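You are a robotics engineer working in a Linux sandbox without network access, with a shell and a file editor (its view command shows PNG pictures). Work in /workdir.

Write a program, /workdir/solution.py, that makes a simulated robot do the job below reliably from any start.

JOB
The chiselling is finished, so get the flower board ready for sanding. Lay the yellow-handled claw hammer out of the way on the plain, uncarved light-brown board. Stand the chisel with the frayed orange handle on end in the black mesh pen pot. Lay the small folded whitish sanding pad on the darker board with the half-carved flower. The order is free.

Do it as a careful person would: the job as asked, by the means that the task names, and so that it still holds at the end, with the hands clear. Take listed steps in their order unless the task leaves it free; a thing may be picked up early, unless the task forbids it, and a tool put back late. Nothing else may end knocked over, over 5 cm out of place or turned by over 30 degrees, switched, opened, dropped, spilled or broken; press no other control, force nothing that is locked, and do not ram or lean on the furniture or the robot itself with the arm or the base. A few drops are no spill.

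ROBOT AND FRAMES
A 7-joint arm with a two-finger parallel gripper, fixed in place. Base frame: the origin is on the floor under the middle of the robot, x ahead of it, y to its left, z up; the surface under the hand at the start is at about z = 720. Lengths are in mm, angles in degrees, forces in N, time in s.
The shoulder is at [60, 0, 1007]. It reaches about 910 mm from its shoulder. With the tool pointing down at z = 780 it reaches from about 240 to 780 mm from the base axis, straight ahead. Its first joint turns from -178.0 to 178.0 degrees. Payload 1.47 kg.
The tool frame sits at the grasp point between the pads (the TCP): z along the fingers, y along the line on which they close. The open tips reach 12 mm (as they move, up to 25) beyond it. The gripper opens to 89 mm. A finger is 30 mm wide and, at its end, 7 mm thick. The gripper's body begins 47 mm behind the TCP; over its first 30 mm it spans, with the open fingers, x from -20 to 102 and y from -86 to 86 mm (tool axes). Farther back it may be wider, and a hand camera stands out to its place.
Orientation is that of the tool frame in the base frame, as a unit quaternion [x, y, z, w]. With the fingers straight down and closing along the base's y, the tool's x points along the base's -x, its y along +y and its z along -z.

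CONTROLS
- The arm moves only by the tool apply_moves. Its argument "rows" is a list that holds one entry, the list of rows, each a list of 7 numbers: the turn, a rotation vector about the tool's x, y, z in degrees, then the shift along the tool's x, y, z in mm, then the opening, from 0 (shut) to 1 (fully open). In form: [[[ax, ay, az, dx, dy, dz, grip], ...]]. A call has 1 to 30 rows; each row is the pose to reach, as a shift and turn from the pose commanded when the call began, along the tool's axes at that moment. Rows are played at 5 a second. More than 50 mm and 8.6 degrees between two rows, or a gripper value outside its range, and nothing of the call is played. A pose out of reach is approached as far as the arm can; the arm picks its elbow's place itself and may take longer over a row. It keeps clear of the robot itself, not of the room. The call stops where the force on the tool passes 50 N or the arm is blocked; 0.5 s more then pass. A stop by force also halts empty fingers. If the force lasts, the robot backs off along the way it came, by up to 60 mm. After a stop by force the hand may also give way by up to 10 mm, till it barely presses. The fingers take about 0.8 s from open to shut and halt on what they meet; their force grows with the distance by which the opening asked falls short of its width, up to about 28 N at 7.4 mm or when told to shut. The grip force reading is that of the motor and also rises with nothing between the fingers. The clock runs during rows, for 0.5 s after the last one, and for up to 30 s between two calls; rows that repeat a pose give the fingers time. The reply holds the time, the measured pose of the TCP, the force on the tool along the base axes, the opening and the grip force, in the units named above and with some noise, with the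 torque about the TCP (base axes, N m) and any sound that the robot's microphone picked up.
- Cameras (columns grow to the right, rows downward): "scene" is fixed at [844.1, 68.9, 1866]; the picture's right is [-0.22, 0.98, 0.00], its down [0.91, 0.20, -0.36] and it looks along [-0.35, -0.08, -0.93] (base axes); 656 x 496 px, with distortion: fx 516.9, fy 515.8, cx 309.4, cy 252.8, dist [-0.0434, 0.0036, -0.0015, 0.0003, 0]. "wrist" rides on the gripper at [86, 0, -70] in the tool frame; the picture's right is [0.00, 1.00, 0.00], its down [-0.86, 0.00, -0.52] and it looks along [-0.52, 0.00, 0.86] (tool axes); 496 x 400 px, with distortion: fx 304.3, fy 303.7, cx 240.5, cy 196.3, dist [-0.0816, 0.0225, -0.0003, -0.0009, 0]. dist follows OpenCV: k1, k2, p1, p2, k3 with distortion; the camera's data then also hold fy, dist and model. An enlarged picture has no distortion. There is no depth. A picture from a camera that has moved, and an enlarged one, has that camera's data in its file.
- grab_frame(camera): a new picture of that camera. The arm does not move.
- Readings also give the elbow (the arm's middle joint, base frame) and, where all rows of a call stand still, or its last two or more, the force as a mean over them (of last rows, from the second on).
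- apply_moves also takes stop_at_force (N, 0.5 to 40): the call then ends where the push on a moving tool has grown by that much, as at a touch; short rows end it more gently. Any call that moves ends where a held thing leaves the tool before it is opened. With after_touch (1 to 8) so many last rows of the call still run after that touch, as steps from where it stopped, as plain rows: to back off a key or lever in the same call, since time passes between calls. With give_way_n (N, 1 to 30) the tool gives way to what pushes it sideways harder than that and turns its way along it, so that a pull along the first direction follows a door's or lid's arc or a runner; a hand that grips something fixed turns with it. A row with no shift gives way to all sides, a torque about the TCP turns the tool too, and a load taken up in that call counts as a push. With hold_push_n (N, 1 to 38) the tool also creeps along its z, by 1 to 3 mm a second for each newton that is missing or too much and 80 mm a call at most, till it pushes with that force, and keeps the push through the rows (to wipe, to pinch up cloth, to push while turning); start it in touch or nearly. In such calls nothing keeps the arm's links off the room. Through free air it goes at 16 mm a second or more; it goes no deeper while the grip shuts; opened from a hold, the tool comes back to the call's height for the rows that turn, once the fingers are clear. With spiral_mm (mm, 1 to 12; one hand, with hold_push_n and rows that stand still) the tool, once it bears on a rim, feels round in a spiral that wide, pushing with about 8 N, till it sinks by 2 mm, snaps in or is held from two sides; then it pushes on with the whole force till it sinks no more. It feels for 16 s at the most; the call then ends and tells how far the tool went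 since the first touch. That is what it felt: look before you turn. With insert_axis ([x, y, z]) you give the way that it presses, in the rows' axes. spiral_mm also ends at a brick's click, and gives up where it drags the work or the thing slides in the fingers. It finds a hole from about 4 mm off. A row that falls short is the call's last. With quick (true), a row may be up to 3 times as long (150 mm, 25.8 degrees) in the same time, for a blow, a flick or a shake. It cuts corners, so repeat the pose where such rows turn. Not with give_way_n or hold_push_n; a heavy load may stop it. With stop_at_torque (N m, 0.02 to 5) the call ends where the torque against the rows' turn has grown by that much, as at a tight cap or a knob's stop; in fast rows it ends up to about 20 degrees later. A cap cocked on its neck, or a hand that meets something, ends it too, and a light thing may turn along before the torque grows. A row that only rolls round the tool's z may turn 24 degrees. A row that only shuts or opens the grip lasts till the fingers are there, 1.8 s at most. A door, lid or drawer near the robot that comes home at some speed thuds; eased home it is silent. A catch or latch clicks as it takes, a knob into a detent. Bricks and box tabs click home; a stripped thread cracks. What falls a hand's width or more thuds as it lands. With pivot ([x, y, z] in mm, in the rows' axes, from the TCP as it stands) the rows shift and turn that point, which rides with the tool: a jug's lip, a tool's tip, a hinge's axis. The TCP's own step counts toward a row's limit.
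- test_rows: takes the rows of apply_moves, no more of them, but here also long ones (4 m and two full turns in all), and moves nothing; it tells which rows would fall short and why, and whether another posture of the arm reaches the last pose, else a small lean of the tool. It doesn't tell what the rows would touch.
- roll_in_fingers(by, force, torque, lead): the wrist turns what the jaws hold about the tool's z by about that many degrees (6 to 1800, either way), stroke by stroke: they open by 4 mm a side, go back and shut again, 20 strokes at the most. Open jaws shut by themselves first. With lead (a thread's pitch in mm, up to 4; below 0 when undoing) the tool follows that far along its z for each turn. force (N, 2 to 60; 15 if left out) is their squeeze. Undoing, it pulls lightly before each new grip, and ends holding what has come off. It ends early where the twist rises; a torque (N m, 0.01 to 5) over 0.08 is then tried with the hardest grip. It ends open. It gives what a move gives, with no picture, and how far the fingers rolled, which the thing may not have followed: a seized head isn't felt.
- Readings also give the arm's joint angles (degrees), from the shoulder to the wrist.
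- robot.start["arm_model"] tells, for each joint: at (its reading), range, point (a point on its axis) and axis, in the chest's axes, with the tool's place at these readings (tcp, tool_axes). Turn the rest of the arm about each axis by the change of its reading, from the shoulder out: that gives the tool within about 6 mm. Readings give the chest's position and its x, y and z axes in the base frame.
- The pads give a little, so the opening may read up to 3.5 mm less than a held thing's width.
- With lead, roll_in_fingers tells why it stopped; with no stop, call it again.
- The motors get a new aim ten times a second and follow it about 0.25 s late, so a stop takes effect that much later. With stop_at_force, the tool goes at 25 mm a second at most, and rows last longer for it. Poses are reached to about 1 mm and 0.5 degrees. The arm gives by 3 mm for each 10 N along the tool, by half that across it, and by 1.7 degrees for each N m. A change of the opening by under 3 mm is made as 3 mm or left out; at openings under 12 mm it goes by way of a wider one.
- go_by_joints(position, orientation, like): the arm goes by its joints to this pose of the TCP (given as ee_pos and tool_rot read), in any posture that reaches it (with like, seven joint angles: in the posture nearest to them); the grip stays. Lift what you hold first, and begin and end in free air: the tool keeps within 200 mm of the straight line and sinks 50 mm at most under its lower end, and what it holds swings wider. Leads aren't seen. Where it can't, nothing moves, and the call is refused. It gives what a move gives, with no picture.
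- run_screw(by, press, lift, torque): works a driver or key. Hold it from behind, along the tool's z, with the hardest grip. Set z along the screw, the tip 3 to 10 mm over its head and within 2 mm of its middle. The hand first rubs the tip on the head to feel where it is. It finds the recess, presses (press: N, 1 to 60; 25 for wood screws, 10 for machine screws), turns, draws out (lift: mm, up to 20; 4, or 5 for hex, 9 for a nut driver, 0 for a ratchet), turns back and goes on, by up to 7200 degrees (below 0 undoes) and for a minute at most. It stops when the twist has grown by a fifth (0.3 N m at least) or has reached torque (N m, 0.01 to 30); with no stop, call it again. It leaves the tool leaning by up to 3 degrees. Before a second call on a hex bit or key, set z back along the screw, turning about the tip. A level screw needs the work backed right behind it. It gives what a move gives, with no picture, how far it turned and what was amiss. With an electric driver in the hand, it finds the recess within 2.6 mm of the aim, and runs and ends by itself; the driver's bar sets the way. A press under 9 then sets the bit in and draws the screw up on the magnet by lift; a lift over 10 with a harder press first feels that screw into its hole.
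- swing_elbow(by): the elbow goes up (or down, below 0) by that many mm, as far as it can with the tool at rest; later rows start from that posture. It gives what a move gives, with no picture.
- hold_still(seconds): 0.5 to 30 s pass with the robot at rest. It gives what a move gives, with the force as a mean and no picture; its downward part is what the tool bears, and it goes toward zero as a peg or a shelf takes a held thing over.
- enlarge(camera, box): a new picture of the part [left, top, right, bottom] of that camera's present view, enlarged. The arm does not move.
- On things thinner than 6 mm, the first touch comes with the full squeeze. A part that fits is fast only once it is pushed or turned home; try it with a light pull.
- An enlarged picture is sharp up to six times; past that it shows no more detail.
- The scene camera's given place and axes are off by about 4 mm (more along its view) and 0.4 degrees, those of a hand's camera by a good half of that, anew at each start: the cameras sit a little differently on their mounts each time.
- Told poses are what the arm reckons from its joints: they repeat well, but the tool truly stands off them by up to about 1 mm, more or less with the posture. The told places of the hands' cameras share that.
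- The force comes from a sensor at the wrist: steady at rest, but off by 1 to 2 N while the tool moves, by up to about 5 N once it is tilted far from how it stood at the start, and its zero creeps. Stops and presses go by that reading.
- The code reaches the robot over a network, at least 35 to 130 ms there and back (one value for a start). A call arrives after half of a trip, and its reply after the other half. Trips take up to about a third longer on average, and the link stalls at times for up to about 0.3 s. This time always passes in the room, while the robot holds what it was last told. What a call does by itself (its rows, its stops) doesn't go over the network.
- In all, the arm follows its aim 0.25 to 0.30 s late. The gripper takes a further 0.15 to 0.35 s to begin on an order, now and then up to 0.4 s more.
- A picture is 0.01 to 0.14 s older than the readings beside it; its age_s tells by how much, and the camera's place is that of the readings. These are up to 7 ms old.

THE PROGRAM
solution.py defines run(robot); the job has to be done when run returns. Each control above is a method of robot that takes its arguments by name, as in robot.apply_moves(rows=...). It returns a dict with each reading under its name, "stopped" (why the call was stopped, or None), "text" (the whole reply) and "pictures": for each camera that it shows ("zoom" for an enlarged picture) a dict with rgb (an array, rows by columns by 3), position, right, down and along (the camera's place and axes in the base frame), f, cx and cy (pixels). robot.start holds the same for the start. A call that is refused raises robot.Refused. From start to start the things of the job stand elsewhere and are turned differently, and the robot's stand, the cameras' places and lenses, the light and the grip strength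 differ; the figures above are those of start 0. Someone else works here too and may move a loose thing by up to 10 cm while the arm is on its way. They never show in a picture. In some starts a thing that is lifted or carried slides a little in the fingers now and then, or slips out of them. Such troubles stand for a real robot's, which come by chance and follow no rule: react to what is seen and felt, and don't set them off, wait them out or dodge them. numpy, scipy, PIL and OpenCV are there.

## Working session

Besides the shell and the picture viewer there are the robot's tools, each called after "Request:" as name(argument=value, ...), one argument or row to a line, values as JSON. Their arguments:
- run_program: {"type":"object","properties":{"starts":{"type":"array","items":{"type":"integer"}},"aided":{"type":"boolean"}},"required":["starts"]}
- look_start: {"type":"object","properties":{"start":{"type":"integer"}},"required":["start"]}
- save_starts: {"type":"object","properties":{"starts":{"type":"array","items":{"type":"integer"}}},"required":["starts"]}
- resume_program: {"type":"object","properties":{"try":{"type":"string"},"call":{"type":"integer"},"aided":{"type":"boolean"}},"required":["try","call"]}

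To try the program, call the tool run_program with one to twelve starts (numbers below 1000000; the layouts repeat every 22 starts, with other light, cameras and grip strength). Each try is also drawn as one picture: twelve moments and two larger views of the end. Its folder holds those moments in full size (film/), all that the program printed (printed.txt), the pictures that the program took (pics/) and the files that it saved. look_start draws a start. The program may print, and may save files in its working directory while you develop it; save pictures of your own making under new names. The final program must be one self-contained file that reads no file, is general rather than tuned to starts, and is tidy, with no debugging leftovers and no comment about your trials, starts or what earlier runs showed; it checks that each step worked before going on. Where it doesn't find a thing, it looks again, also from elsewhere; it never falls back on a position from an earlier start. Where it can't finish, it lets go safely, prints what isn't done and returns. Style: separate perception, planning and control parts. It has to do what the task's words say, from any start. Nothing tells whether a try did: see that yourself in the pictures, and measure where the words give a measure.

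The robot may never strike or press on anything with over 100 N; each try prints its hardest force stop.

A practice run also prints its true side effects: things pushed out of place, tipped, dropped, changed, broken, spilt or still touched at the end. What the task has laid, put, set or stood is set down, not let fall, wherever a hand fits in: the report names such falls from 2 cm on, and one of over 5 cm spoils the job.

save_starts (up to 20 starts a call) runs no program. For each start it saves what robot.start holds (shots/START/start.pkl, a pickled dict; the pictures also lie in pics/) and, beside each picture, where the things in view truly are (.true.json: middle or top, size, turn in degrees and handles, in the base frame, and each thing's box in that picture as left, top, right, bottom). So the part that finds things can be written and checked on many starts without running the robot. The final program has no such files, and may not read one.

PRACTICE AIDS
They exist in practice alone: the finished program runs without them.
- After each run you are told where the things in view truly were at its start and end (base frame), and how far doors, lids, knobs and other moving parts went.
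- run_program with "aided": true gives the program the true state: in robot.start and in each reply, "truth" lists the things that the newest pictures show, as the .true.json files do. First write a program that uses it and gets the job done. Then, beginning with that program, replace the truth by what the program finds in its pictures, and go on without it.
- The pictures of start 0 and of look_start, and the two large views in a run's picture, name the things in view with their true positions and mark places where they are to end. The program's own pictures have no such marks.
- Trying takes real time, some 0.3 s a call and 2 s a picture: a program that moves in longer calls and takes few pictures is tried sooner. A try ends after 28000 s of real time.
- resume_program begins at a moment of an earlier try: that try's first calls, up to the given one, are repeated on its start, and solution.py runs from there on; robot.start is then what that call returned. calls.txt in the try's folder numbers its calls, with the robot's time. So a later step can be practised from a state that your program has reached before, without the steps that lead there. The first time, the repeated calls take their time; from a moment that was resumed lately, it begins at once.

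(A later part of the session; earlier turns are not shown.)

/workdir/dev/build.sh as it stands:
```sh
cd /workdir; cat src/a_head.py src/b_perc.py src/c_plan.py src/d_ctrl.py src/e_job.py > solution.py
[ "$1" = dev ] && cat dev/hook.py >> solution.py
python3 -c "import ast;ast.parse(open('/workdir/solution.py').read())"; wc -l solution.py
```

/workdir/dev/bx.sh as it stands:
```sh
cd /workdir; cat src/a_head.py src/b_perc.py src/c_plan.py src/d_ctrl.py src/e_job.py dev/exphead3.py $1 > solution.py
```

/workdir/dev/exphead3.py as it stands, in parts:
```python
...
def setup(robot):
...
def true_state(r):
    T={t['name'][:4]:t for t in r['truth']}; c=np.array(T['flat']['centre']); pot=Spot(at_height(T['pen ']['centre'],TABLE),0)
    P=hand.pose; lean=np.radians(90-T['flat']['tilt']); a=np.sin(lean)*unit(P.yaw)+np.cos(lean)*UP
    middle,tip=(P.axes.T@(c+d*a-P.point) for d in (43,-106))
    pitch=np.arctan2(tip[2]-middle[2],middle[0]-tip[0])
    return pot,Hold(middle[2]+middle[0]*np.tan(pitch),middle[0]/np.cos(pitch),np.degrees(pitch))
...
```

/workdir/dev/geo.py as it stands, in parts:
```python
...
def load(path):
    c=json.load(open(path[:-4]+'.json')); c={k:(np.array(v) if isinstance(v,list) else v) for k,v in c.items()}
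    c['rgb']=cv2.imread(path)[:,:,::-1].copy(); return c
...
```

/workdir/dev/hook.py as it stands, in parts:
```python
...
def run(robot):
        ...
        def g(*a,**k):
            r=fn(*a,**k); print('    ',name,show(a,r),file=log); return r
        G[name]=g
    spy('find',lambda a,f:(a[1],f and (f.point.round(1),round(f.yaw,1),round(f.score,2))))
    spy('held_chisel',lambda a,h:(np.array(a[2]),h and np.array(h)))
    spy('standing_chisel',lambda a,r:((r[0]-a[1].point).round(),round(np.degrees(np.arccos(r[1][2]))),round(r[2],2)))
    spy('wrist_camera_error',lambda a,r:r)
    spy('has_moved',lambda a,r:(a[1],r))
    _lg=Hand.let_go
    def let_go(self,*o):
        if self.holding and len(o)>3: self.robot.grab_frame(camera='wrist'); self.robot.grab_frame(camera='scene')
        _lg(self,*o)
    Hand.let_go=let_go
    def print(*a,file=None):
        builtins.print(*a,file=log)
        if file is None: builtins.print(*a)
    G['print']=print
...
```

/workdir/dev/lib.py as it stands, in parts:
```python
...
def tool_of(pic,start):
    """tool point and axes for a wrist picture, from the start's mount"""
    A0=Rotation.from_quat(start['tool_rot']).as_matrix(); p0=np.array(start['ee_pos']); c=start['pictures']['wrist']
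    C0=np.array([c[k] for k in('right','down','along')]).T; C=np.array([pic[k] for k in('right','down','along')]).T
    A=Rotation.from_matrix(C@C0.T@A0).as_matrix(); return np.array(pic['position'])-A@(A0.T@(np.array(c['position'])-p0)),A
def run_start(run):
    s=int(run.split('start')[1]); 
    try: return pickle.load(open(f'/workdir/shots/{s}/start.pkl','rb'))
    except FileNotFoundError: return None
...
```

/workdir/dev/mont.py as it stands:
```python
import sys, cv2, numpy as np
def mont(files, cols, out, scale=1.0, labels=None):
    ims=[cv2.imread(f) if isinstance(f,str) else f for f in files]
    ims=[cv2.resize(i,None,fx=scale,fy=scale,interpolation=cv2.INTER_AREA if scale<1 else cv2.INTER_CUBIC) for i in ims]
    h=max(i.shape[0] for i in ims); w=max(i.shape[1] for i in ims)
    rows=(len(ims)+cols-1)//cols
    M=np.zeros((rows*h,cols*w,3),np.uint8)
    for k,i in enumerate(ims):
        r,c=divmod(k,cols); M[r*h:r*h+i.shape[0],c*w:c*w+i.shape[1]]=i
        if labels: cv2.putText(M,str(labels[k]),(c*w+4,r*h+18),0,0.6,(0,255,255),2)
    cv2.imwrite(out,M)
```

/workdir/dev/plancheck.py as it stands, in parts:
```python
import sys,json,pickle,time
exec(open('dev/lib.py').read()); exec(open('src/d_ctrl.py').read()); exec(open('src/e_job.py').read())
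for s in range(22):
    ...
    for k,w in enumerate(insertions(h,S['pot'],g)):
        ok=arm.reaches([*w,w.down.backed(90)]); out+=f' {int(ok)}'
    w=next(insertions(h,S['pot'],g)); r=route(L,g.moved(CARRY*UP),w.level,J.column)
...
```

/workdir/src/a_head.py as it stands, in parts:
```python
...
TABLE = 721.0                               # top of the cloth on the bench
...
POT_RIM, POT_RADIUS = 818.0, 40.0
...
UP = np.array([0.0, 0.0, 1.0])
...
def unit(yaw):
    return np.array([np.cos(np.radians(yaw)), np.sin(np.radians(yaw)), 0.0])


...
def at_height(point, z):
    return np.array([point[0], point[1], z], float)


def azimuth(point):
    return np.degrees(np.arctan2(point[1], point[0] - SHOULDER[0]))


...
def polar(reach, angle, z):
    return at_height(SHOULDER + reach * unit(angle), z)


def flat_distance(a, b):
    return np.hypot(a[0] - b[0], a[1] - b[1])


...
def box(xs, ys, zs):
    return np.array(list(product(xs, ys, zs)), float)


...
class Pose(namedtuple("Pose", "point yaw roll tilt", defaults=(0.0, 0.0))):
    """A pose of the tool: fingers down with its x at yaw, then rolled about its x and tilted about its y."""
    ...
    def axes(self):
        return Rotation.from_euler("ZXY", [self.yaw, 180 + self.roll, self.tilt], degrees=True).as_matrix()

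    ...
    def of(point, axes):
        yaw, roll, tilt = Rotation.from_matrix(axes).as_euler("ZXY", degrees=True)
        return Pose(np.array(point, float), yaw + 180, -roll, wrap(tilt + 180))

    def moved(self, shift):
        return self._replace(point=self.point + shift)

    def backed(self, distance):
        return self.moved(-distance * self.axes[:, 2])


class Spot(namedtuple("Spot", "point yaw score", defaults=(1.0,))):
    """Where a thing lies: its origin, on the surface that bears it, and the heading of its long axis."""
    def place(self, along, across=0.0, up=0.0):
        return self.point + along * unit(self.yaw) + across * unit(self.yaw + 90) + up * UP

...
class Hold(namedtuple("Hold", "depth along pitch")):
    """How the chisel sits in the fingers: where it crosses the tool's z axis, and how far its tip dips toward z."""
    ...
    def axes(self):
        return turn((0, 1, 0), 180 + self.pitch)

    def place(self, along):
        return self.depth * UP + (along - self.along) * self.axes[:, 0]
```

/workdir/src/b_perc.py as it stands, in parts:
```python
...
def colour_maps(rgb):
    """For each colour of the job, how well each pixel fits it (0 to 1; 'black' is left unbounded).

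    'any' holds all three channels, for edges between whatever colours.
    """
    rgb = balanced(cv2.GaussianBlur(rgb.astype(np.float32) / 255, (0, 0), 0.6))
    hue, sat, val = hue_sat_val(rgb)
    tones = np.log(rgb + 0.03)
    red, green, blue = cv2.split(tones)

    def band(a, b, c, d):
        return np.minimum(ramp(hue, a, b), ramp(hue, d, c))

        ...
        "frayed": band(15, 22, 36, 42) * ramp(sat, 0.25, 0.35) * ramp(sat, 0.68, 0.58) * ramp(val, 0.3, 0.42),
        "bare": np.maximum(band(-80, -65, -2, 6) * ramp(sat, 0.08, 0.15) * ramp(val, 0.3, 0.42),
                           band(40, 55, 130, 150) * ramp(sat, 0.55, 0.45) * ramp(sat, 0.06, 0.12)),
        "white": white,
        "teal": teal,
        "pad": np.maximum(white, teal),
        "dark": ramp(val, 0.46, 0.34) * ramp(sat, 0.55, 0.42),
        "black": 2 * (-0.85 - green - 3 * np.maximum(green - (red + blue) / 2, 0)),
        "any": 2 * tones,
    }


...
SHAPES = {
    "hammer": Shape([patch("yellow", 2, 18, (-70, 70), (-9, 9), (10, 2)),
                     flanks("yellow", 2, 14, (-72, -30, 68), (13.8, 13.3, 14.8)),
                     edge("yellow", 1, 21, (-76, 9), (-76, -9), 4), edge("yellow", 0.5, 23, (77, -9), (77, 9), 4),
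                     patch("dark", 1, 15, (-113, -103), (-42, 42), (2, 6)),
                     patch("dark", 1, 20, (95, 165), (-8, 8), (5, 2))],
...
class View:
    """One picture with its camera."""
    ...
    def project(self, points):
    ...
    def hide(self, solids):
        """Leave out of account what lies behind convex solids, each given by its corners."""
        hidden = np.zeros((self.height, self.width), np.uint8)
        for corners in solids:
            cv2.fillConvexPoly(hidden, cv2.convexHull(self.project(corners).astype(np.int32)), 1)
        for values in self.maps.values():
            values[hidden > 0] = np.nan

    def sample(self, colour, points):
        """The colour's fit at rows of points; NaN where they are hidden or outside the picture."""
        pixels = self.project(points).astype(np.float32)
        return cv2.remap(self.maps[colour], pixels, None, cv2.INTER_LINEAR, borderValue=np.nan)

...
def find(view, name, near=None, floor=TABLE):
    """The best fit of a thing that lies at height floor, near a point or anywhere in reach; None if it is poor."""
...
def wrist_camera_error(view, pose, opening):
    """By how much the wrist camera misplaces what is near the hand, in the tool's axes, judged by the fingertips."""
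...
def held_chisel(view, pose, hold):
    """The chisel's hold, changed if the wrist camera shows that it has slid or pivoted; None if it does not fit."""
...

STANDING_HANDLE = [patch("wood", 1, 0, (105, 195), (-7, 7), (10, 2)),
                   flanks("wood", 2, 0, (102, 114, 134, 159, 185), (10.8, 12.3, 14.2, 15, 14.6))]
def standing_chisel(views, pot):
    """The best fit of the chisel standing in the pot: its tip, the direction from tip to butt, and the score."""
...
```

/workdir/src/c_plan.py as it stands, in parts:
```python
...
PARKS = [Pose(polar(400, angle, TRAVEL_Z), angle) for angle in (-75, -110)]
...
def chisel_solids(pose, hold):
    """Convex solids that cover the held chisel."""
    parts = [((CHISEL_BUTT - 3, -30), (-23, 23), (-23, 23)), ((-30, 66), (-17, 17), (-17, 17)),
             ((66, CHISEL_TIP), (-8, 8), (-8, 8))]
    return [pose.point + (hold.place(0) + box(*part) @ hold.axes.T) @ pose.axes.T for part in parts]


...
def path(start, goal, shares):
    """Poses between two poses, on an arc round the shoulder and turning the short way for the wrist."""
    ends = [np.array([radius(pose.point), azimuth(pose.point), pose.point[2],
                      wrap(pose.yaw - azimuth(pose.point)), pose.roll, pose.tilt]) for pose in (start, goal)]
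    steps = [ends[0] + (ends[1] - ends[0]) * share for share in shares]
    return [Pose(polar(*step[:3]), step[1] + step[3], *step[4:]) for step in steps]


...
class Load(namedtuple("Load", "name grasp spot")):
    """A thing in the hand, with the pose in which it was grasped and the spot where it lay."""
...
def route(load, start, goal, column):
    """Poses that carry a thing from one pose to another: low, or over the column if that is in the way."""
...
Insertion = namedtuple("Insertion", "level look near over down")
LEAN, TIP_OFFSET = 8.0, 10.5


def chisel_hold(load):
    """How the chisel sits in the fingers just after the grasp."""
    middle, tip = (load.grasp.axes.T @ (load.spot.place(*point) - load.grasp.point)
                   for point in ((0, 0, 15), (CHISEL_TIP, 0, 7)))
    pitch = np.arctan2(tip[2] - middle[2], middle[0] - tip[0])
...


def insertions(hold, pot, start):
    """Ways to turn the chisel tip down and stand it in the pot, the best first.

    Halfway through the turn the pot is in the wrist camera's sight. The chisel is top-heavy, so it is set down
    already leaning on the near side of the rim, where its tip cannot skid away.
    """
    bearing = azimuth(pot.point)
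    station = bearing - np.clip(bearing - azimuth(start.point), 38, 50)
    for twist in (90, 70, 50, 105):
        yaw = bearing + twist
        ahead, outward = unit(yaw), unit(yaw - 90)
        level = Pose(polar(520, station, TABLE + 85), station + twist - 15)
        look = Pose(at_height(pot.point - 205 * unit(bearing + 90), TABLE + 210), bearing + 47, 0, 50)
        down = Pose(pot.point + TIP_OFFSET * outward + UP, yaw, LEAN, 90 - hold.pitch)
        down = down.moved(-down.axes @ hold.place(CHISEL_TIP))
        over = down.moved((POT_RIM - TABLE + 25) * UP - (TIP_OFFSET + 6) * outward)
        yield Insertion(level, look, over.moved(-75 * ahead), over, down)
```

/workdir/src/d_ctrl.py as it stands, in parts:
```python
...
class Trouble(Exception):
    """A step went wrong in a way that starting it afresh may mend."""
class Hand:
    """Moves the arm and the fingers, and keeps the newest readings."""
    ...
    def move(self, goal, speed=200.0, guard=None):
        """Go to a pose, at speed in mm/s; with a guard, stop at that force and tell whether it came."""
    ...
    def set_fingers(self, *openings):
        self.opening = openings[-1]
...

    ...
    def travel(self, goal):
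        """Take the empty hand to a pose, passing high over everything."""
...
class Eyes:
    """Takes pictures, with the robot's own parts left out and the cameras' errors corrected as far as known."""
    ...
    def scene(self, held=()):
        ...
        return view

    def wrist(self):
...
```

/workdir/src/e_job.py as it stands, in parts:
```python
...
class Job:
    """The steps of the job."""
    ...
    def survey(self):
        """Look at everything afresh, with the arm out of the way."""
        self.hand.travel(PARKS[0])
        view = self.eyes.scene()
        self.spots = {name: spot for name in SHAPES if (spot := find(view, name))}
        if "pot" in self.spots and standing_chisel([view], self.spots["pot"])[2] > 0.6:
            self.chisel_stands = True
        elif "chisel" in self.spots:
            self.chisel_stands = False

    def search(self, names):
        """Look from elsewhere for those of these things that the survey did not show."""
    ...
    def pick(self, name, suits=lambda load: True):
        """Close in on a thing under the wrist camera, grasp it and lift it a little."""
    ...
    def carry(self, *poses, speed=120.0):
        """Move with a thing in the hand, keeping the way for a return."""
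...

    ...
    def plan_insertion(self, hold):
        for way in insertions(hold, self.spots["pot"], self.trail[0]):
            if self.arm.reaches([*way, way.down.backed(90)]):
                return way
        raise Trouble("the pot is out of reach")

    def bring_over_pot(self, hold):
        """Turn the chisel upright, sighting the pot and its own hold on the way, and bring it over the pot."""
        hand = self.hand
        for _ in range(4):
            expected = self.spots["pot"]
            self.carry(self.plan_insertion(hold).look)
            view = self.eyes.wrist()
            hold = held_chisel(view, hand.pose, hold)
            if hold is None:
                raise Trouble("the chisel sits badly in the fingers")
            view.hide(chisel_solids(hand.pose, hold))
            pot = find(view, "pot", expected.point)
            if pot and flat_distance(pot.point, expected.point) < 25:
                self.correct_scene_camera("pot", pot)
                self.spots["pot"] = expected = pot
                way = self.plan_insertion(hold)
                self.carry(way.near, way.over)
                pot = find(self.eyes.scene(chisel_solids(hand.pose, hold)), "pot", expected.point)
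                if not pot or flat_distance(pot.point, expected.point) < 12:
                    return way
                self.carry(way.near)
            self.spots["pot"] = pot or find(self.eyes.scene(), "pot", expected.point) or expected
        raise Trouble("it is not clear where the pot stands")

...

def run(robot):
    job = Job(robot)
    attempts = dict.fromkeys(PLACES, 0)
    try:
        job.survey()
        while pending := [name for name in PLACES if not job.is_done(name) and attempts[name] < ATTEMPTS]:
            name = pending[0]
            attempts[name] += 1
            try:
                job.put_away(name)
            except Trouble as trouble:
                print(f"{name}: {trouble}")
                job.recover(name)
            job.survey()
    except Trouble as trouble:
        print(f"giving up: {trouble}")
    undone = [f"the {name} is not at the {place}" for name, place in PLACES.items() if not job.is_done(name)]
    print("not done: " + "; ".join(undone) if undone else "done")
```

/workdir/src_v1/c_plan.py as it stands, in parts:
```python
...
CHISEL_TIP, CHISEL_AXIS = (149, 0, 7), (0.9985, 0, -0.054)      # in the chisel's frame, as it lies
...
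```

```bash
cd /workdir && ls runs/022_start0/pics | grep png | head -12 | tr '\n' ' ' && python3 - <<'EOF'
import sys,glob,cv2; sys.path.insert(0,'dev')
from mont import mont
f=sorted(glob.glob('runs/022_start0/pics/*wrist.png'))
fs=[f[3],f[5],f[-2]]
z=[cv2.resize(cv2.convertScaleAbs(cv2.imread(x)[250:400,150:336],alpha=2.2),None,fx=2.667,fy=2.667,interpolation=cv2.INTER_CUBIC) for x in (f[3],'runs/018_start2/pics/052_wrist.png')]
mont(fs+z+[cv2.imread('runs/018_start0/pics/053_scene.png')[100:500,100:596]],3,'dev/a.png')
EOF
```

```text
058_wrist.png 061_wrist.png 064_wrist.png 066_wrist.png 070_wrist.png 074_wrist.png 077_wrist.png 080_wrist.png 082_wrist.png 085_wrist.png 088_wrist.png 093_wrist.png 
```

View /workdir/dev/a.png

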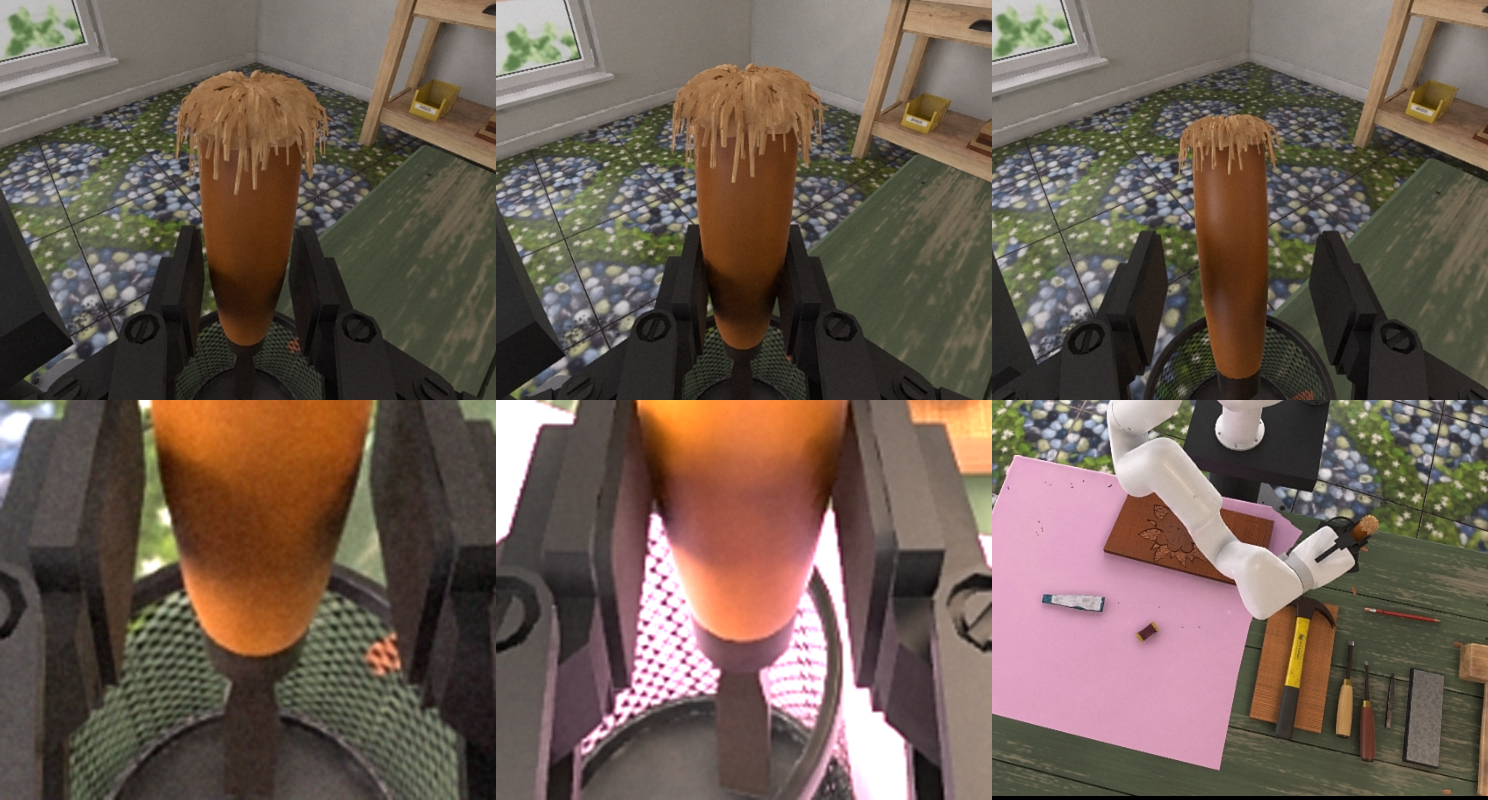

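```bash
cd /workdir && cat > dev/t4.py <<'EOF'
exec(open('dev/lib.py').read())
st=pickle.load(open('shots/0/start.pkl','rb'))
def prep(f,st):
    pic=load(f); p,A=tool_of(pic,st); pose=Pose.of(p,A)
    err=wrist_camera_error(View(st['pictures']['wrist']),Pose.of(st['ee_pos'],Rotation.from_quat(st['tool_rot']).as_matrix()),st['width']) if 'err' not in st else st['err']
    st['err']=err; v=View(pic); v.position-=A@err
    g=np.log(cv2.GaussianBlur(pic['rgb'].astype(np.float32)/255,(0,0),0.6)[...,1]+0.03)
    v.maps['mesh']=cv2.medianBlur(np.abs(g-cv2.GaussianBlur(g,(0,0),2)),5)
    return v,pose
def mesh(v,pose):
    o=[]
    for side in (1,-1):
        pts=pose.point+box((-70,-76,-82,-88),side*np.array((13,16,19)),(20,24,28,32))@pose.axes.T
        o.append(np.nanmedian(v.sample('mesh',pts[None])))
    return np.array(o)*100,v.project(pts).round().min(0),v.project(pts).round().max(0)
def caught(v,pose):
    ys=np.arange(-30,31,5)
    pts=np.array([pose.point+box([52],y+np.arange(-10,11,5),(-45,-38,-31))@pose.axes.T for y in ys])
    s=np.nan_to_num(v.sample('frayed',pts)).mean(1); return s.max().round(2),ys[s.argmax()],(ys@s/s.sum()).round()
if __name__=='__main__':
  for run in ('019_start0','022_start0'):
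    fs=sorted(glob.glob(f'runs/{run}/pics/*wrist.png')); L=[l for l in open(f'runs/{run}/printed.txt') if 'chisel-pot' in l]
    for f,l in zip(fs,L):
        v,pose=prep(f,st); tag=l.split()[0]; tilt=int(re.search(r'z \S+ \S+ (\d+)',l).group(1))
        h=held_chisel(v,pose,Hold(13,9,3)) if tag in('held','push') else None
        print(run[:3],tag,tilt,'mesh',mesh(v,pose)[0],'caught',*caught(v,pose),h and ('pitch %.1f true %.1f along %.1f'%(h.pitch,tilt-pose.tilt,h.along)))
  for run,ids in (('018_start0',(43,52,57,95,103,107)),('018_start2',(43,52,57))):
    s=run_start(run)
    for i in ids:
        v,pose=prep(f'runs/{run}/pics/{i:03d}_wrist.png',s); print(run,i,*mesh(v,pose),*caught(v,pose))
EOF
python3 dev/t4.py 2>&1 | grep -v "^022 up\|regrasped\|022 slot"
```

```text
019 held 90 mesh [7.1 4.8] caught 0.0 -15 -5.0 pitch 3.0 true 6.1 along 9.0
019 open 115 mesh [7.2 1.7] caught 0.93 10 12.0 None
019 wait 115 mesh [8.4 1.3] caught 0.93 10 11.0 None
019 back 112 mesh [2.5 9.1] caught 0.93 10 11.0 None
019 back 109 mesh [2.8 2.7] caught 0.91 10 11.0 None
019 back 107 mesh [ 2.2 10.8] caught 0.87 15 12.0 None
019 back 104 mesh [2.5 9.2] caught 0.91 15 12.0 None
022 push 85 mesh [7.1 7.6] caught 0.0 20 25.0 pitch 3.0 true 6.2 along 9.0
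022 held 85 mesh [7.3 8. ] caught 0.0 -15 -5.0 pitch 3.0 true 6.2 along 9.0
022 open 85 mesh [7.4 9.2] caught 0.01 -15 -5.0 None
022 push 86 mesh [ 9.6 10.7] caught 0.05 -15 -5.0 pitch 6.2 true 3.9 along 14.5
022 held 86 mesh [ 9.8 11.8] caught 0.05 -15 -5.0 pitch 6.2 true 3.9 along 14.5
022 open 91 mesh [ 9.7 10.9] caught 0.0 25 28.0 None
022 push 85 mesh [ 8.5 12.5] caught 0.02 -15 -1.0 pitch 3.0 true 2.8 along 9.0
022 held 85 mesh [ 8.3 13.2] caught 0.01 -15 0.0 pitch 3.0 true 2.7 along 9.0
022 open 85 mesh [ 8.  12.2] caught 0.01 30 13.0 None
022 push 87 mesh [10.1 10. ] caught 0.01 30 20.0 pitch 7.5 true 4.8 along 7.5
022 held 87 mesh [10.2 10.7] caught 0.01 30 15.0 pitch 7.5 true 4.7 along 7.5
022 open 87 mesh [10.2 10.2] caught 0.01 30 10.0 None
022 push 82 mesh [7.7 9.6] caught 0.01 30 26.0 pitch 3.0 true 3.2 along 9.0
022 held 82 mesh [ 7.8 10.2] caught 0.0 30 27.0 pitch 3.0 true 3.2 along 9.0
022 open 58 mesh [ 7.4 10.2] caught 0.0 -15 0.0 None
018_start0 43 [0.6 2.7] [209. 339.] [223. 377.] 0.21 25 14.0
018_start0 52 [7.  4.3] [209. 339.] [223. 377.] 0.01 -15 -5.0
018_start0 57 [1.6 8. ] [209. 339.] [223. 377.] 0.88 10 11.0
018_start0 95 [0.4 0.5] [209. 339.] [223. 377.] 0.04 -5 -4.0
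018_start0 103 [6.9 2.4] [209. 339.] [223. 377.] 0.01 -15 -5.0
018_start0 107 [2.5 1.8] [209. 339.] [223. 377.] 0.02 10 18.0
018_start2 43 [1.5 2.3] [205. 340.] [219. 378.] 0.03 -10 -6.0
018_start2 52 [13.9 13.1] [205. 340.] [219. 378.] 0.15 30 20.0
018_start2 57 [3.2 3.4] [205. 340.] [219. 378.] 0.93 5 8.0
```

```bash
cd /workdir && python3 - <<'EOF'
import re
def sub(f,a,b):
    s=open(f).read(); assert s.count(a)==1,(f,a,s.count(a)); open(f,'w').write(s.replace(a,b))
def between(f,a,b,new):
    s=open(f).read(); i=s.index(a); j=s.index(b,i) if b else len(s); open(f,'w').write(s[:i]+new+s[j:])
P='src/b_perc.py'
sub(P,"""    'any' holds all three channels, for edges between whatever colours.
""","""    'any' holds all three channels, for edges between whatever colours; 'mesh' is the contrast of fine texture.
""")
sub(P,"""        "any": 2 * tones,
""","""        "any": 2 * tones,
        "mesh": cv2.medianBlur(np.abs(green - cv2.GaussianBlur(green, (0, 0), 2)), 5),
""")
sub(P,"""STANDING_HANDLE = [""",'''def shows_mesh(view, pose):
    """Whether the wrist camera sees the pot's wall behind the held chisel's blade."""
    points = np.array([box((-70, -76, -82, -88), side * np.array((13, 16, 19)), (20, 24, 28, 32)) for side in (1, -1)])
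    return np.median(np.nan_to_num(view.sample("mesh", pose.point + points @ pose.axes.T)), axis=1).mean() > 0.04


def caught_butt(view, pose):
    """Where along the tool's y the chisel's butt is, if it leans in behind the finger pads; else None."""
    offsets = np.arange(-30, 31, 5)
    points = np.array([box([52], y + np.arange(-10, 11, 5), (-45, -38, -31)) for y in offsets])
    shares = np.nan_to_num(view.sample("frayed", pose.point + points @ pose.axes.T)).mean(axis=1)
    return offsets @ shares / shares.sum() if shares.max() > 0.5 else None


STANDING_HANDLE = [''')
C='src/c_plan.py'
sub(C,"LEAN, TIP_OFFSET = 8.0, 10.5\n","""LEAN = 4.5                                  # of the chisel when it is let go, away from the hand
TIP_OFFSET = 8.0                            # from the pot's middle, as the chisel goes in
TO_RIM, NUDGE = 11.5, 7.5                   # its way from there to the rim, and on for sure contact
WITHDRAWAL = 130.0
""")
between(C,"def insertions(",None,'''def standing_pose(hold, pot, yaw):
    """The pose in which the held chisel stands on the pot's floor, clear of the rim."""
    pose = Pose(pot.point + TIP_OFFSET * unit(yaw) + UP, yaw, 0, 90 - hold.pitch - LEAN)
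    return pose.moved(-pose.axes @ hold.place(CHISEL_TIP))


def insertions(hold, pot, start):
    """Ways to turn the chisel tip down and lower it into the pot, the best first.

    Halfway through the turn the pot is in the wrist camera's sight.
    """
    bearing = azimuth(pot.point)
    station = bearing - np.clip(bearing - azimuth(start.point), 38, 50)
    for twist in (90, 70, 50, 105):
        level = Pose(polar(520, station, TABLE + 85), station + twist - 15)
        look = Pose(at_height(pot.point - 205 * unit(bearing + 90), TABLE + 210), bearing + 47, 0, 50)
        down = standing_pose(hold, pot, bearing + twist)
        over = down.moved((POT_RIM - TABLE + 25) * UP)
        yield Insertion(level, look, over.moved(-75 * unit(down.yaw)), over, down)


''')
J='src/e_job.py'
sub(J,"way.down.backed(90)]):","way.down.backed(WITHDRAWAL)]):")
between(J,"    def bring_over_pot(","def run(robot)",'''    def check_hold(self, view, hold):
        hold = held_chisel(view, self.hand.pose, hold)
        if hold is None:
            raise Trouble("the chisel sits badly in the fingers")
        return hold

    def sight_pot(self, hold):
        """With the chisel in the hand, find the pot with the wrist camera; gives the hold as it is now."""
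        for _ in range(3):
            expected = self.spots["pot"]
            self.carry(self.plan_insertion(hold).look)
            view = self.eyes.wrist()
            hold = self.check_hold(view, hold)
            view.hide(chisel_solids(self.hand.pose, hold))
            pot = find(view, "pot", expected.point)
            if pot and flat_distance(pot.point, expected.point) < 25:
                self.spots["pot"] = pot
                return hold
            self.spots["pot"] = pot or find(self.eyes.scene(), "pot", expected.point) or expected
        raise Trouble("it is not clear where the pot stands")

    def lower_into_pot(self, hold):
        """Lower the chisel into the pot, making sure that this is still there; gives the pose for standing it."""
        hand, sighted = self.hand, None
        for _ in range(4):
            hold = self.sight_pot(hold)
            pot, way = self.spots["pot"], self.plan_insertion(hold)
            self.carry(way.near, way.over)
            if not hand.move(way.down.moved(25 * UP), speed=25, guard=4):
                view = self.eyes.wrist()
                if shows_mesh(view, hand.pose) or sighted and flat_distance(sighted.point, pot.point) < 8:
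                    return standing_pose(self.check_hold(view, hold), pot, way.down.yaw)
            sighted = pot
            self.carry(way.over, way.near)
        raise Trouble("the chisel does not go into the pot")

    def rest_on_rim(self, down):
        """Stand the tip on the pot's floor and bring the chisel up against the rim.

        It is top-heavy: with any gap left it would swing onto the rim and its tip would skid across the floor.
        """
        hand, ahead = self.hand, unit(down.yaw)
        hand.move(down.moved(14 * UP), speed=15, guard=4)
        if not hand.move(down.moved(-10 * UP), speed=5, guard=2):
            raise Trouble("the chisel did not reach the bottom of the pot")
        hand.move(hand.pose.moved(2 * UP), speed=10)
        hand.move(hand.pose.moved((TO_RIM + NUDGE) * ahead), speed=10, guard=5)
        hand.move(hand.pose.moved(-6 * UP), speed=5, guard=2)
        self.spots["pot"] = Spot(self.spots["pot"].point + NUDGE * ahead, 0)

    def withdraw(self):
        """Draw the open hand back from the chisel; if that leans in between the fingers, keep it midway."""
        hand, left = self.hand, WITHDRAWAL
        while left > 0:
            aside = caught_butt(self.eyes.wrist(), hand.pose)
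            if aside is not None:
                hand.move(hand.pose.moved(aside * hand.pose.axes[:, 1]), speed=25)
            step = min(left, 65 if aside is None else 18)
            hand.move(hand.pose.backed(step), speed=50)
            left -= step

    def stand_chisel(self):
        """Stand the chisel in the pot, tip down."""
        hand = self.hand
        load = self.pick("chisel")
        hold = chisel_hold(load)
        self.carry(*route(load, hand.pose, self.plan_insertion(hold).level, self.column))
        self.rest_on_rim(self.lower_into_pot(hold))
        hand.let_go(33, 36, 36)
        hand.set_fingers(44, 52, 62, 75, 89)
        self.withdraw()
        self.chisel_stands = standing_chisel([self.eyes.wrist()], self.spots["pot"])[2] > 0.45


''')
H='dev/hook.py'
between(H,"    _lg=Hand.let_go","    def print(",'''    spy('shows_mesh',lambda a,r:r)
    spy('caught_butt',lambda a,r:r)
    _co=Job.close_on
    def close_on(self,name,spot):
        _co(self,name,spot)
        if name=='chisel': held_chisel(self.eyes.wrist(),self.hand.pose,chisel_hold(Load(name,self.hand.pose,spot)))
    Job.close_on=close_on
''')
EOF
sed -i 's/w.down.backed(90)/w.down.backed(WITHDRAWAL)/' dev/plancheck.py; python3 dev/plancheck.py | sed 's/.*| chisel//' | tr '\n' ';'
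cat > dev/x1.py <<'EOF'
def run(robot):
    setup(robot); yaw=ref.yaw
    J=Job.__new__(Job); J.arm=hand.arm; J.hand=hand; J.eyes=Eyes.__new__(Eyes); J.eyes.__dict__.update(robot=robot,arm=J.arm,hand=hand,scene_shift=np.zeros(3),wrist_error=np.array([1.1,2.1,.2]))
    cb=caught_butt
    def spy(v,p):
        r=cb(v,p); look('caught %s'%(r and round(r))); return r
    globals()['caught_butt']=spy
    hand.move(hand.pose.moved(15*UP),speed=30)
    hand.move(Pose(hand.pose.point-20*unit(yaw-90),yaw,0,84),speed=30)
    pot,hold=true_state(look('up')); global LEAN; LEAN=-1.0
    J.spots={'pot':Spot(pot.point+8*unit(yaw)+7*unit(yaw-90),0)}
    J.rest_on_rim(standing_pose(hold,J.spots['pot'],yaw)); look('held')
    hand.let_go(33,36,36); look('slot'); hand.set_fingers(44, 52, 62, 75, 89); J.withdraw(); look('end')
    print(standing_chisel([J.eyes.wrist()], J.spots["pot"]))
    hand.travel(PARKS[0]); v=J.eyes.scene(); look('park'); p=find(v,'pot'); print(p,standing_chisel([v],p),find(v,'chisel'))
EOF
bash dev/bx.sh dev/x1.py
```

```text
 z748 0 0 tip[-140.    0.   20.] 1 1 1 1 z806 0.1; z748 0 0 tip[-140.    0.   20.] 1 1 1 1 z806 0.1; z751 5 5 tip[-140.    0.   11.] 1 1 1 0 z806 0.1; z748 0 0 tip[-140.    0.   20.] 1 1 1 1 z806 0.1; z748 0 0 tip[-140.    0.   20.] 1 1 1 1 z806 0.1; z748 0 0 tip[-140.    0.   20.] 1 1 1 1 z806 0.1; z748 0 0 tip[-140.    0.   20.] 1 1 1 1 z806 0.1; z751 5 5 tip[-140.    0.   11.] 1 1 1 1 z806 0.1; z748 0 0 tip[-140.    0.   20.] 1 1 1 0 z806 0.1; z748 0 0 tip[-140.    0.   20.] 1 1 1 1 z806 0.1; z751 5 5 tip[-140.    0.   11.] 1 1 1 1 z806 0.1; z748 0 0 tip[-140.    0.   20.] 1 1 1 1 z806 0.1; z748 0 0 tip[-140.    0.   20.] 1 1 1 1 z806 0.1; z748 0 0 tip[-140.    0.   20.] 1 1 1 1 z806 0.1; z748 0 0 tip[-140.    0.   20.] 1 1 1 1 z806 0.1; z748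 0 0 tip[-140.    0.   20.] 1 1 1 1 z806 0.1; z748 0 0 tip[-140.    0.   20.] 1 1 1 0 z806 0.1; z748 0 0 tip[-140.    0.   20.] 1 1 1 1 z806 0.1; z748 0 0 tip[-140.    0.   20.] 1 1 1 1 z806 0.1; z748 0 0 tip[-140.    0.   20.] 1 1 1 1 z806 0.1; z748 0 0 tip[-140.    0.   20.] 1 1 1 1 z806 0.1; z748 0 0 tip[-140.    0.   20.] 1 1 1 1 z806 0.1;
```

Request:
resume_program(
  try="runs/018_start0",
  call=40,
  aided=true,
)

```text
start 0: the program ran to its end; ended at 132 s after 50 calls; force stops 0; side effects: chisel on the floor; pen pot was pushed out of place; picture: runs/023_start0/film.png
truly, at the start (base frame, mm): claw hammer middle [697.0, -9.0, 734.0], turned 102.0 degrees; practice blank middle [611.0, 235.0, 729.0], turned -180.0 degrees; flat chisel with the frayed handle middle [576.0, -375.0, 734.0], turned 100.0 degrees; pen pot middle [327.0, 280.0, 769.0], turned 133.0 degrees; folded sanding pad middle [588.0, -269.0, 724.0]; half-carved flower board middle [375.0, -57.0, 729.0], turned -91.0 degrees; pink table cover middle [492.0, -275.0, 699.0], its own corners [[868.0, -553.0, 595.0], [868.0, 120.0, 720.0], [247.0, 108.0, 595.0], [215.0, -582.0, 559.0]], 76% lying open
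truly, at the end (base frame, mm): claw hammer middle [625.0, 240.0, 751.0], turned 90.0 degrees; practice blank middle [611.0, 235.0, 729.0], turned -180.0 degrees; flat chisel with the frayed handle middle [363.0, -315.0, 12.0], turned 31.0 degrees; pen pot middle [400.0, 204.0, 769.0], turned 132.0 degrees; folded sanding pad middle [588.0, -269.0, 724.0]; half-carved flower board middle [375.0, -57.0, 729.0], turned -91.0 degrees
up t 93.5 w 29.6 chisel-pot(ahead,out) [5.3 8.7] z 844.0 -152.0 90 [738.0, 950.0] pot [327. 280. 769.] 133.0 0 tcp-pot [-8.3  9. ] 881.2 F [-0.2, 0.6, -1.3]
held t 103.6 w 29.6 chisel-pot(ahead,out) [26.   4.6] z 830.0 140.0 91 [724.0, 936.0] pot [323. 287. 769.] 134.0 0 tcp-pot [11.5  4.5] 866.2 F [0.3, 0.6, 0.4]
slot t 106.3 w 36.3 chisel-pot(ahead,out) [1.3 2.9] z 826.0 135.0 104 [719.0, 933.0] pot [323. 287. 769.] 134.0 0 tcp-pot [11.4  4.5] 866.2 F [0.7, 0.9, 0.0]
caught -1 t 109.4 w 88.8 chisel-pot(ahead,out) [1.3 2.9] z 826.0 135.0 104 [719.0, 933.0] pot [323. 287. 769.] 134.0 0 tcp-pot [11.1  4.5] 866.1 F [0.6, 0.7, 0.0]
caught -2 t 111.6 w 88.8 chisel-pot(ahead,out) [-7.9  3.2] z 823.0 135.0 110 [717.0, 929.0] pot [323. 287. 769.] 134.0 0 tcp-pot [-6.6  3.3] 867.4 F [0.3, 0.2, -1.1]
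caught -1 t 113.9 w 88.8 chisel-pot(ahead,out) [-20.6   1.3] z 822.0 134.0 112 [716.0, 927.0] pot [323. 287. 769.] 134.0 0 tcp-pot [-24.5   1.2] 869.5 F [0.8, 0.6, -0.3]
caught -2 t 116.1 w 88.8 chisel-pot(ahead,out) [-26.1  -1.8] z 822.0 136.0 111 [717.0, 928.0] pot [333. 278. 769.] 135.0 0 tcp-pot [-28.8  -0.1] 870.4 F [-0.4, 0.9, -0.6]
caught -2 t 118.2 w 88.8 chisel-pot(ahead,out) [-26.8  -1.1] z 823.0 136.0 110 [717.0, 929.0] pot [346. 264. 769.] 135.0 0 tcp-pot [-28.    0.2] 872.0 F [-0.3, 0.6, -0.8]
caught -1 t 120.4 w 88.8 chisel-pot(ahead,out) [-27.5  -1.8] z 824.0 137.0 109 [717.0, 930.0] pot [359. 250. 769.] 133.0 0 tcp-pot [-27.   0.] 873.8 F [0.0, 1.2, -0.7]
caught -4 t 122.6 w 88.8 chisel-pot(ahead,out) [-27.5  -1.8] z 825.0 137.0 107 [718.0, 931.0] pot [372. 236. 769.] 134.0 0 tcp-pot [-25.1   0.4] 876.0 F [-0.3, 1.2, -0.4]
caught -1 t 125.0 w 88.8 chisel-pot(ahead,out) [-27.5  -1.8] z 825.0 137.0 106 [718.0, 932.0] pot [385. 220. 769.] 132.0 0 tcp-pot [-23.1  -0.2] 877.2 F [-0.3, 0.4, -0.4]
end t 126.8 w 88.8 chisel-pot(ahead,out) [-27.5  -1.8] z 825.0 135.0 106 [718.0, 932.0] pot [387. 217. 769.] 132.0 0 tcp-pot [-23.2  -0.9] 877.0 F [0.6, 0.5, -0.6]
(array([296.1, 321.9, 722. ]), array([ 0.4, -0.4,  0.8]), 0.30542131265004474)
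park t 132.1 w 88.8 chisel-pot(ahead,out) [-325.4 -407.3] z 12.0 32.0 150 [-23.0, 46.0] pot [400. 204. 769.] 132.0 0 tcp-pot [-226.1 -594.1] 1060.3 F [-0.4, -0.2, -0.3]
Spot(point=array([399.2, 196.6, 721. ]), yaw=0.0, score=0.876559066772461) (array([399.2, 196.6, 722. ]), array([0.3, 0. , 1. ]), 0.0) None
```

```bash
cd /workdir && ls runs/023_start0/film runs/023_start0/pics | grep png | tr '\n' ' ' && python3 - <<'EOF'
import sys,glob,cv2; sys.path.insert(0,'dev')
from mont import mont
f=sorted(glob.glob('runs/023_start0/pics/*wrist.png')); g=sorted(glob.glob('runs/023_start0/film/*.png'))
print(cv2.imread(g[0]).shape)
z=[cv2.resize(cv2.imread(x)[160:320,360:558],None,fx=2.5,fy=2.5,interpolation=cv2.INTER_CUBIC) for x in (g[6],g[8],g[10])]
mont([f[2],f[8],f[-3]]+z,3,'dev/a.png')
EOF
```

```text
00_88s.png 01_94s.png 02_94s.png 03_99s.png 04_106s.png 05_113s.png 06_113s.png 07_119s.png 08_126s.png 09_132s.png 10_132s.png 11_132s.png 058_wrist.png 065_wrist.png 068_wrist.png 070_wrist.png 071_wrist.png 074_wrist.png 075_wrist.png 079_wrist.png 080_wrist.png 083_wrist.png 084_wrist.png 087_wrist.png 088_wrist.png 092_wrist.png 093_wrist.png 096_wrist.png 097_wrist.png 100_wrist.png 101_wrist.png 105_wrist.png 106_wrist.png 109_scene.png 110_wrist.png (400, 640, 3)
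```

View /workdir/dev/a.png

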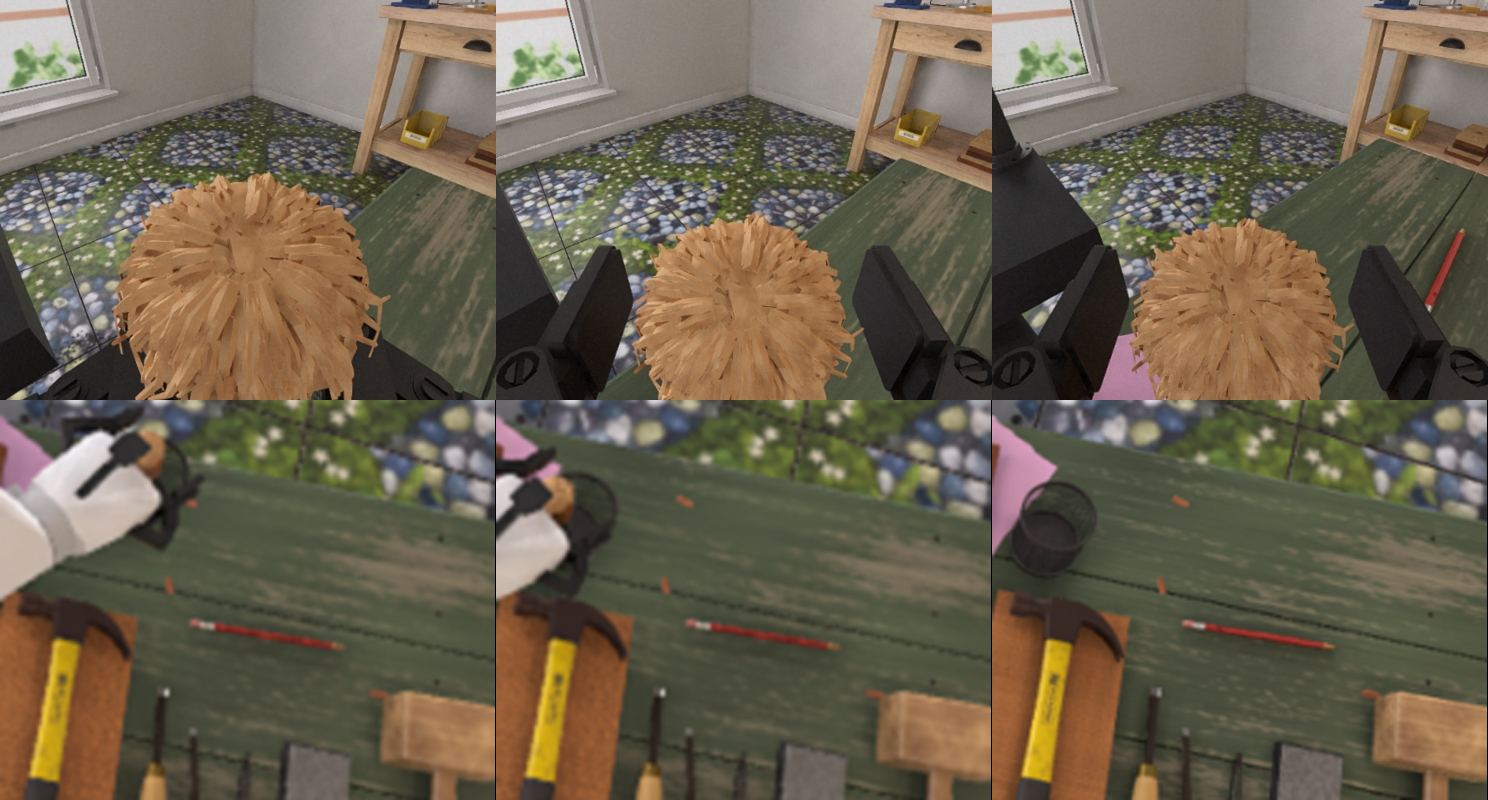

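```bash
cd /workdir && cat > dev/x1.py <<'EOF'
def run(robot):
    setup(robot); yaw=ref.yaw
    J=Job.__new__(Job); J.arm=hand.arm; J.hand=hand; J.eyes=Eyes.__new__(Eyes); J.eyes.__dict__.update(robot=robot,arm=J.arm,hand=hand,scene_shift=np.zeros(3),wrist_error=np.array([1.1,2.1,.2]))
    hand.move(hand.pose.moved(15*UP),speed=30)
    hand.move(Pose(hand.pose.point-20*unit(yaw-90),yaw,0,84),speed=30)
    pot,hold=true_state(look('up')); global LEAN; LEAN=-1.0
    J.spots={'pot':Spot(pot.point+8*unit(yaw)+7*unit(yaw-90),0)}
    J.rest_on_rim(standing_pose(hold,J.spots['pot'],yaw)); look('held')
    hand.let_go(33,36,36); hand.set_fingers(44, 52, 62, 75, 89); look('open')
    hand.move(hand.pose.moved(-24*UP),speed=25,guard=5); look('low')
    for i in range(5):
        hand.move(hand.pose.moved(-26*unit(yaw)),speed=50); look('back')
    print(standing_chisel([J.eyes.wrist()], J.spots["pot"]))
    hand.travel(PARKS[0]); v=J.eyes.scene(); look('park'); p=find(v,'pot'); print(p,standing_chisel([v],p),find(v,'chisel'))
EOF
bash dev/bx.sh dev/x1.py
```

```text
(no output)
```

Request:
resume_program(
  try="runs/018_start0",
  call=40,
  aided=true,
)

```text
start 0: the program ran to its end; ended at 125 s after 29 calls; force stops 0; side effects: none; picture: runs/024_start0/film.png
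truly, at the start (base frame, mm): claw hammer middle [697.0, -9.0, 734.0], turned 102.0 degrees; practice blank middle [611.0, 235.0, 729.0], turned -180.0 degrees; flat chisel with the frayed handle middle [576.0, -375.0, 734.0], turned 100.0 degrees; pen pot middle [327.0, 280.0, 769.0], turned 133.0 degrees; folded sanding pad middle [588.0, -269.0, 724.0]; half-carved flower board middle [375.0, -57.0, 729.0], turned -91.0 degrees; pink table cover middle [492.0, -275.0, 699.0], its own corners [[868.0, -553.0, 595.0], [868.0, 120.0, 720.0], [247.0, 108.0, 595.0], [215.0, -582.0, 559.0]], 76% lying open
truly, at the end (base frame, mm): claw hammer middle [625.0, 240.0, 751.0], turned 90.0 degrees; practice blank middle [611.0, 235.0, 729.0], turned -180.0 degrees; flat chisel with the frayed handle middle [340.0, 277.0, 815.0], turned 137.0 degrees; pen pot middle [323.0, 287.0, 769.0], turned 134.0 degrees; folded sanding pad middle [588.0, -269.0, 724.0]; half-carved flower board middle [375.0, -57.0, 729.0], turned -91.0 degrees
up t 93.5 w 29.6 chisel-pot(ahead,out) [5.3 8.7] z 844.0 -152.0 90 [738.0, 950.0] pot [327. 280. 769.] 133.0 0 tcp-pot [-8.3  9. ] 881.2 F [-0.2, 0.6, -1.3]
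held t 103.7 w 29.6 chisel-pot(ahead,out) [26.   4.6] z 830.0 140.0 91 [724.0, 936.0] pot [323. 287. 769.] 134.0 0 tcp-pot [11.3  4.3] 866.0 F [0.4, 0.8, 0.5]
open t 109.1 w 88.4 chisel-pot(ahead,out) [1.3 2.9] z 826.0 135.0 105 [719.0, 933.0] pot [323. 287. 769.] 134.0 0 tcp-pot [10.7  4.3] 866.0 F [0.3, 0.7, 0.0]
low t 110.8 w 88.4 chisel-pot(ahead,out) [-0.8  3.5] z 824.0 136.0 108 [717.0, 930.0] pot [323. 287. 769.] 134.0 0 tcp-pot [11.1  4.7] 841.9 F [0.5, 0.6, -0.3]
back t 112.3 w 88.4 chisel-pot(ahead,out) [-14.3   3.7] z 818.0 136.0 116 [715.0, 921.0] pot [323. 287. 769.] 134.0 0 tcp-pot [-14.7   4.3] 841.9 F [0.2, 0.3, -0.3]
back t 113.8 w 88.4 chisel-pot(ahead,out) [-19.3   4.2] z 815.0 137.0 120 [714.0, 916.0] pot [323. 287. 769.] 134.0 0 tcp-pot [-41.    4.5] 841.8 F [0.4, 0.2, -0.2]
back t 115.3 w 88.4 chisel-pot(ahead,out) [-19.3   4.2] z 815.0 137.0 120 [714.0, 916.0] pot [323. 287. 769.] 134.0 0 tcp-pot [-67.2   4.9] 842.3 F [0.0, 0.8, -0.2]
back t 116.8 w 88.4 chisel-pot(ahead,out) [-19.3   4.2] z 815.0 137.0 120 [714.0, 916.0] pot [323. 287. 769.] 134.0 0 tcp-pot [-92.7   5. ] 842.2 F [0.2, 0.6, 0.0]
back t 118.3 w 88.4 chisel-pot(ahead,out) [-19.3   4.2] z 815.0 137.0 120 [714.0, 916.0] pot [323. 287. 769.] 134.0 0 tcp-pot [-118.9    4.8] 842.1 F [0.0, 0.9, -0.5]
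(array([294.1, 319.2, 722. ]), array([ 0.4, -0.4,  0.8]), 0.9948669274648031)
park t 124.9 w 88.4 chisel-pot(ahead,out) [-19.3   4.2] z 815.0 137.0 120 [714.0, 916.0] pot [323. 287. 769.] 134.0 0 tcp-pot [-340.  -602.4] 1059.6 F [-0.4, -0.5, -0.3]
Spot(point=array([324.4, 281.9, 721. ]), yaw=0.0, score=0.7027683258056641) (array([297.5, 283.9, 722. ]), array([ 0.4, -0.1,  0.9]), 0.8823863665262858) None
```

```bash
cd /workdir && cat > dev/ed.py <<'EOF'
def sub(f,a,b):
    s=open(f).read(); assert s.count(a)==1,(f,a,s.count(a)); open(f,'w').write(s.replace(a,b))
def between(f,a,b,new):
    s=open(f).read(); i=s.index(a); j=s.index(b,i) if b else len(s); open(f,'w').write(s[:i]+new+s[j:])
A,P,C,D,J,H='src/a_head.py','src/b_perc.py','src/c_plan.py','src/d_ctrl.py','src/e_job.py','dev/hook.py'
EOF
python3 - <<'EOF'
exec(open('dev/ed.py').read())
between(P,"def caught_butt(","STANDING_HANDLE = [","")
sub(H,"    spy('caught_butt',lambda a,r:r)\n","")
sub(C,"WITHDRAWAL = 140.0\n" if 0 else "WITHDRAWAL = 130.0\n","")
sub(C,"def insertions(",'''def withdrawal(pose):
    """Poses that take the open hand from the standing chisel: down first, so that the palm cannot hook its butt."""
    low = pose.moved(-24 * UP)
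    return low, low.moved(-140 * unit(pose.yaw))


def insertions(''')
sub(J,"[*way, way.down.backed(WITHDRAWAL)]","[*way, *withdrawal(way.down)]")
between(J,"    def withdraw(","    def stand_chisel(","")
sub(J,"""        self.withdraw()
""","""        low, away = withdrawal(hand.pose)
        hand.move(low, speed=25, guard=5)
        hand.move(away, speed=60)
""")
sub(J,"""        self.spots = {name: spot for name in SHAPES if (spot := find(view, name))}
""","""        kept = {"pot": self.spots["pot"]} if self.chisel_stands else {}
        self.spots = kept | {name: spot for name in SHAPES if (spot := find(view, name))}
""")
EOF
sed -i 's/w.down.backed(WITHDRAWAL)/*withdrawal(w.down)/' dev/plancheck.py; python3 dev/plancheck.py | sed 's/.*\]//' | tr '\n' ';'; bash dev/build.sh dev
```

```text
 1 1 1 1 z806 0.1; 1 1 1 1 z806 0.1; 1 1 1 0 z806 0.1; 1 1 1 1 z806 0.1; 1 1 1 1 z806 0.1; 1 1 1 1 z806 0.1; 1 1 1 1 z806 0.1; 1 1 1 1 z806 0.1; 1 1 1 0 z806 0.1; 1 1 1 1 z806 0.1; 1 1 1 1 z806 0.1; 1 1 1 1 z806 0.1; 1 1 0 1 z806 0.1; 1 1 1 1 z806 0.1; 1 1 1 1 z806 0.1; 1 1 1 1 z806 0.1; 1 1 1 0 z806 0.1; 1 1 0 1 z806 0.1; 1 1 1 1 z806 0.1; 1 1 1 1 z806 0.1; 1 1 1 1 z806 0.1; 1 1 0 1 z806 0.1;1127 solution.py
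```

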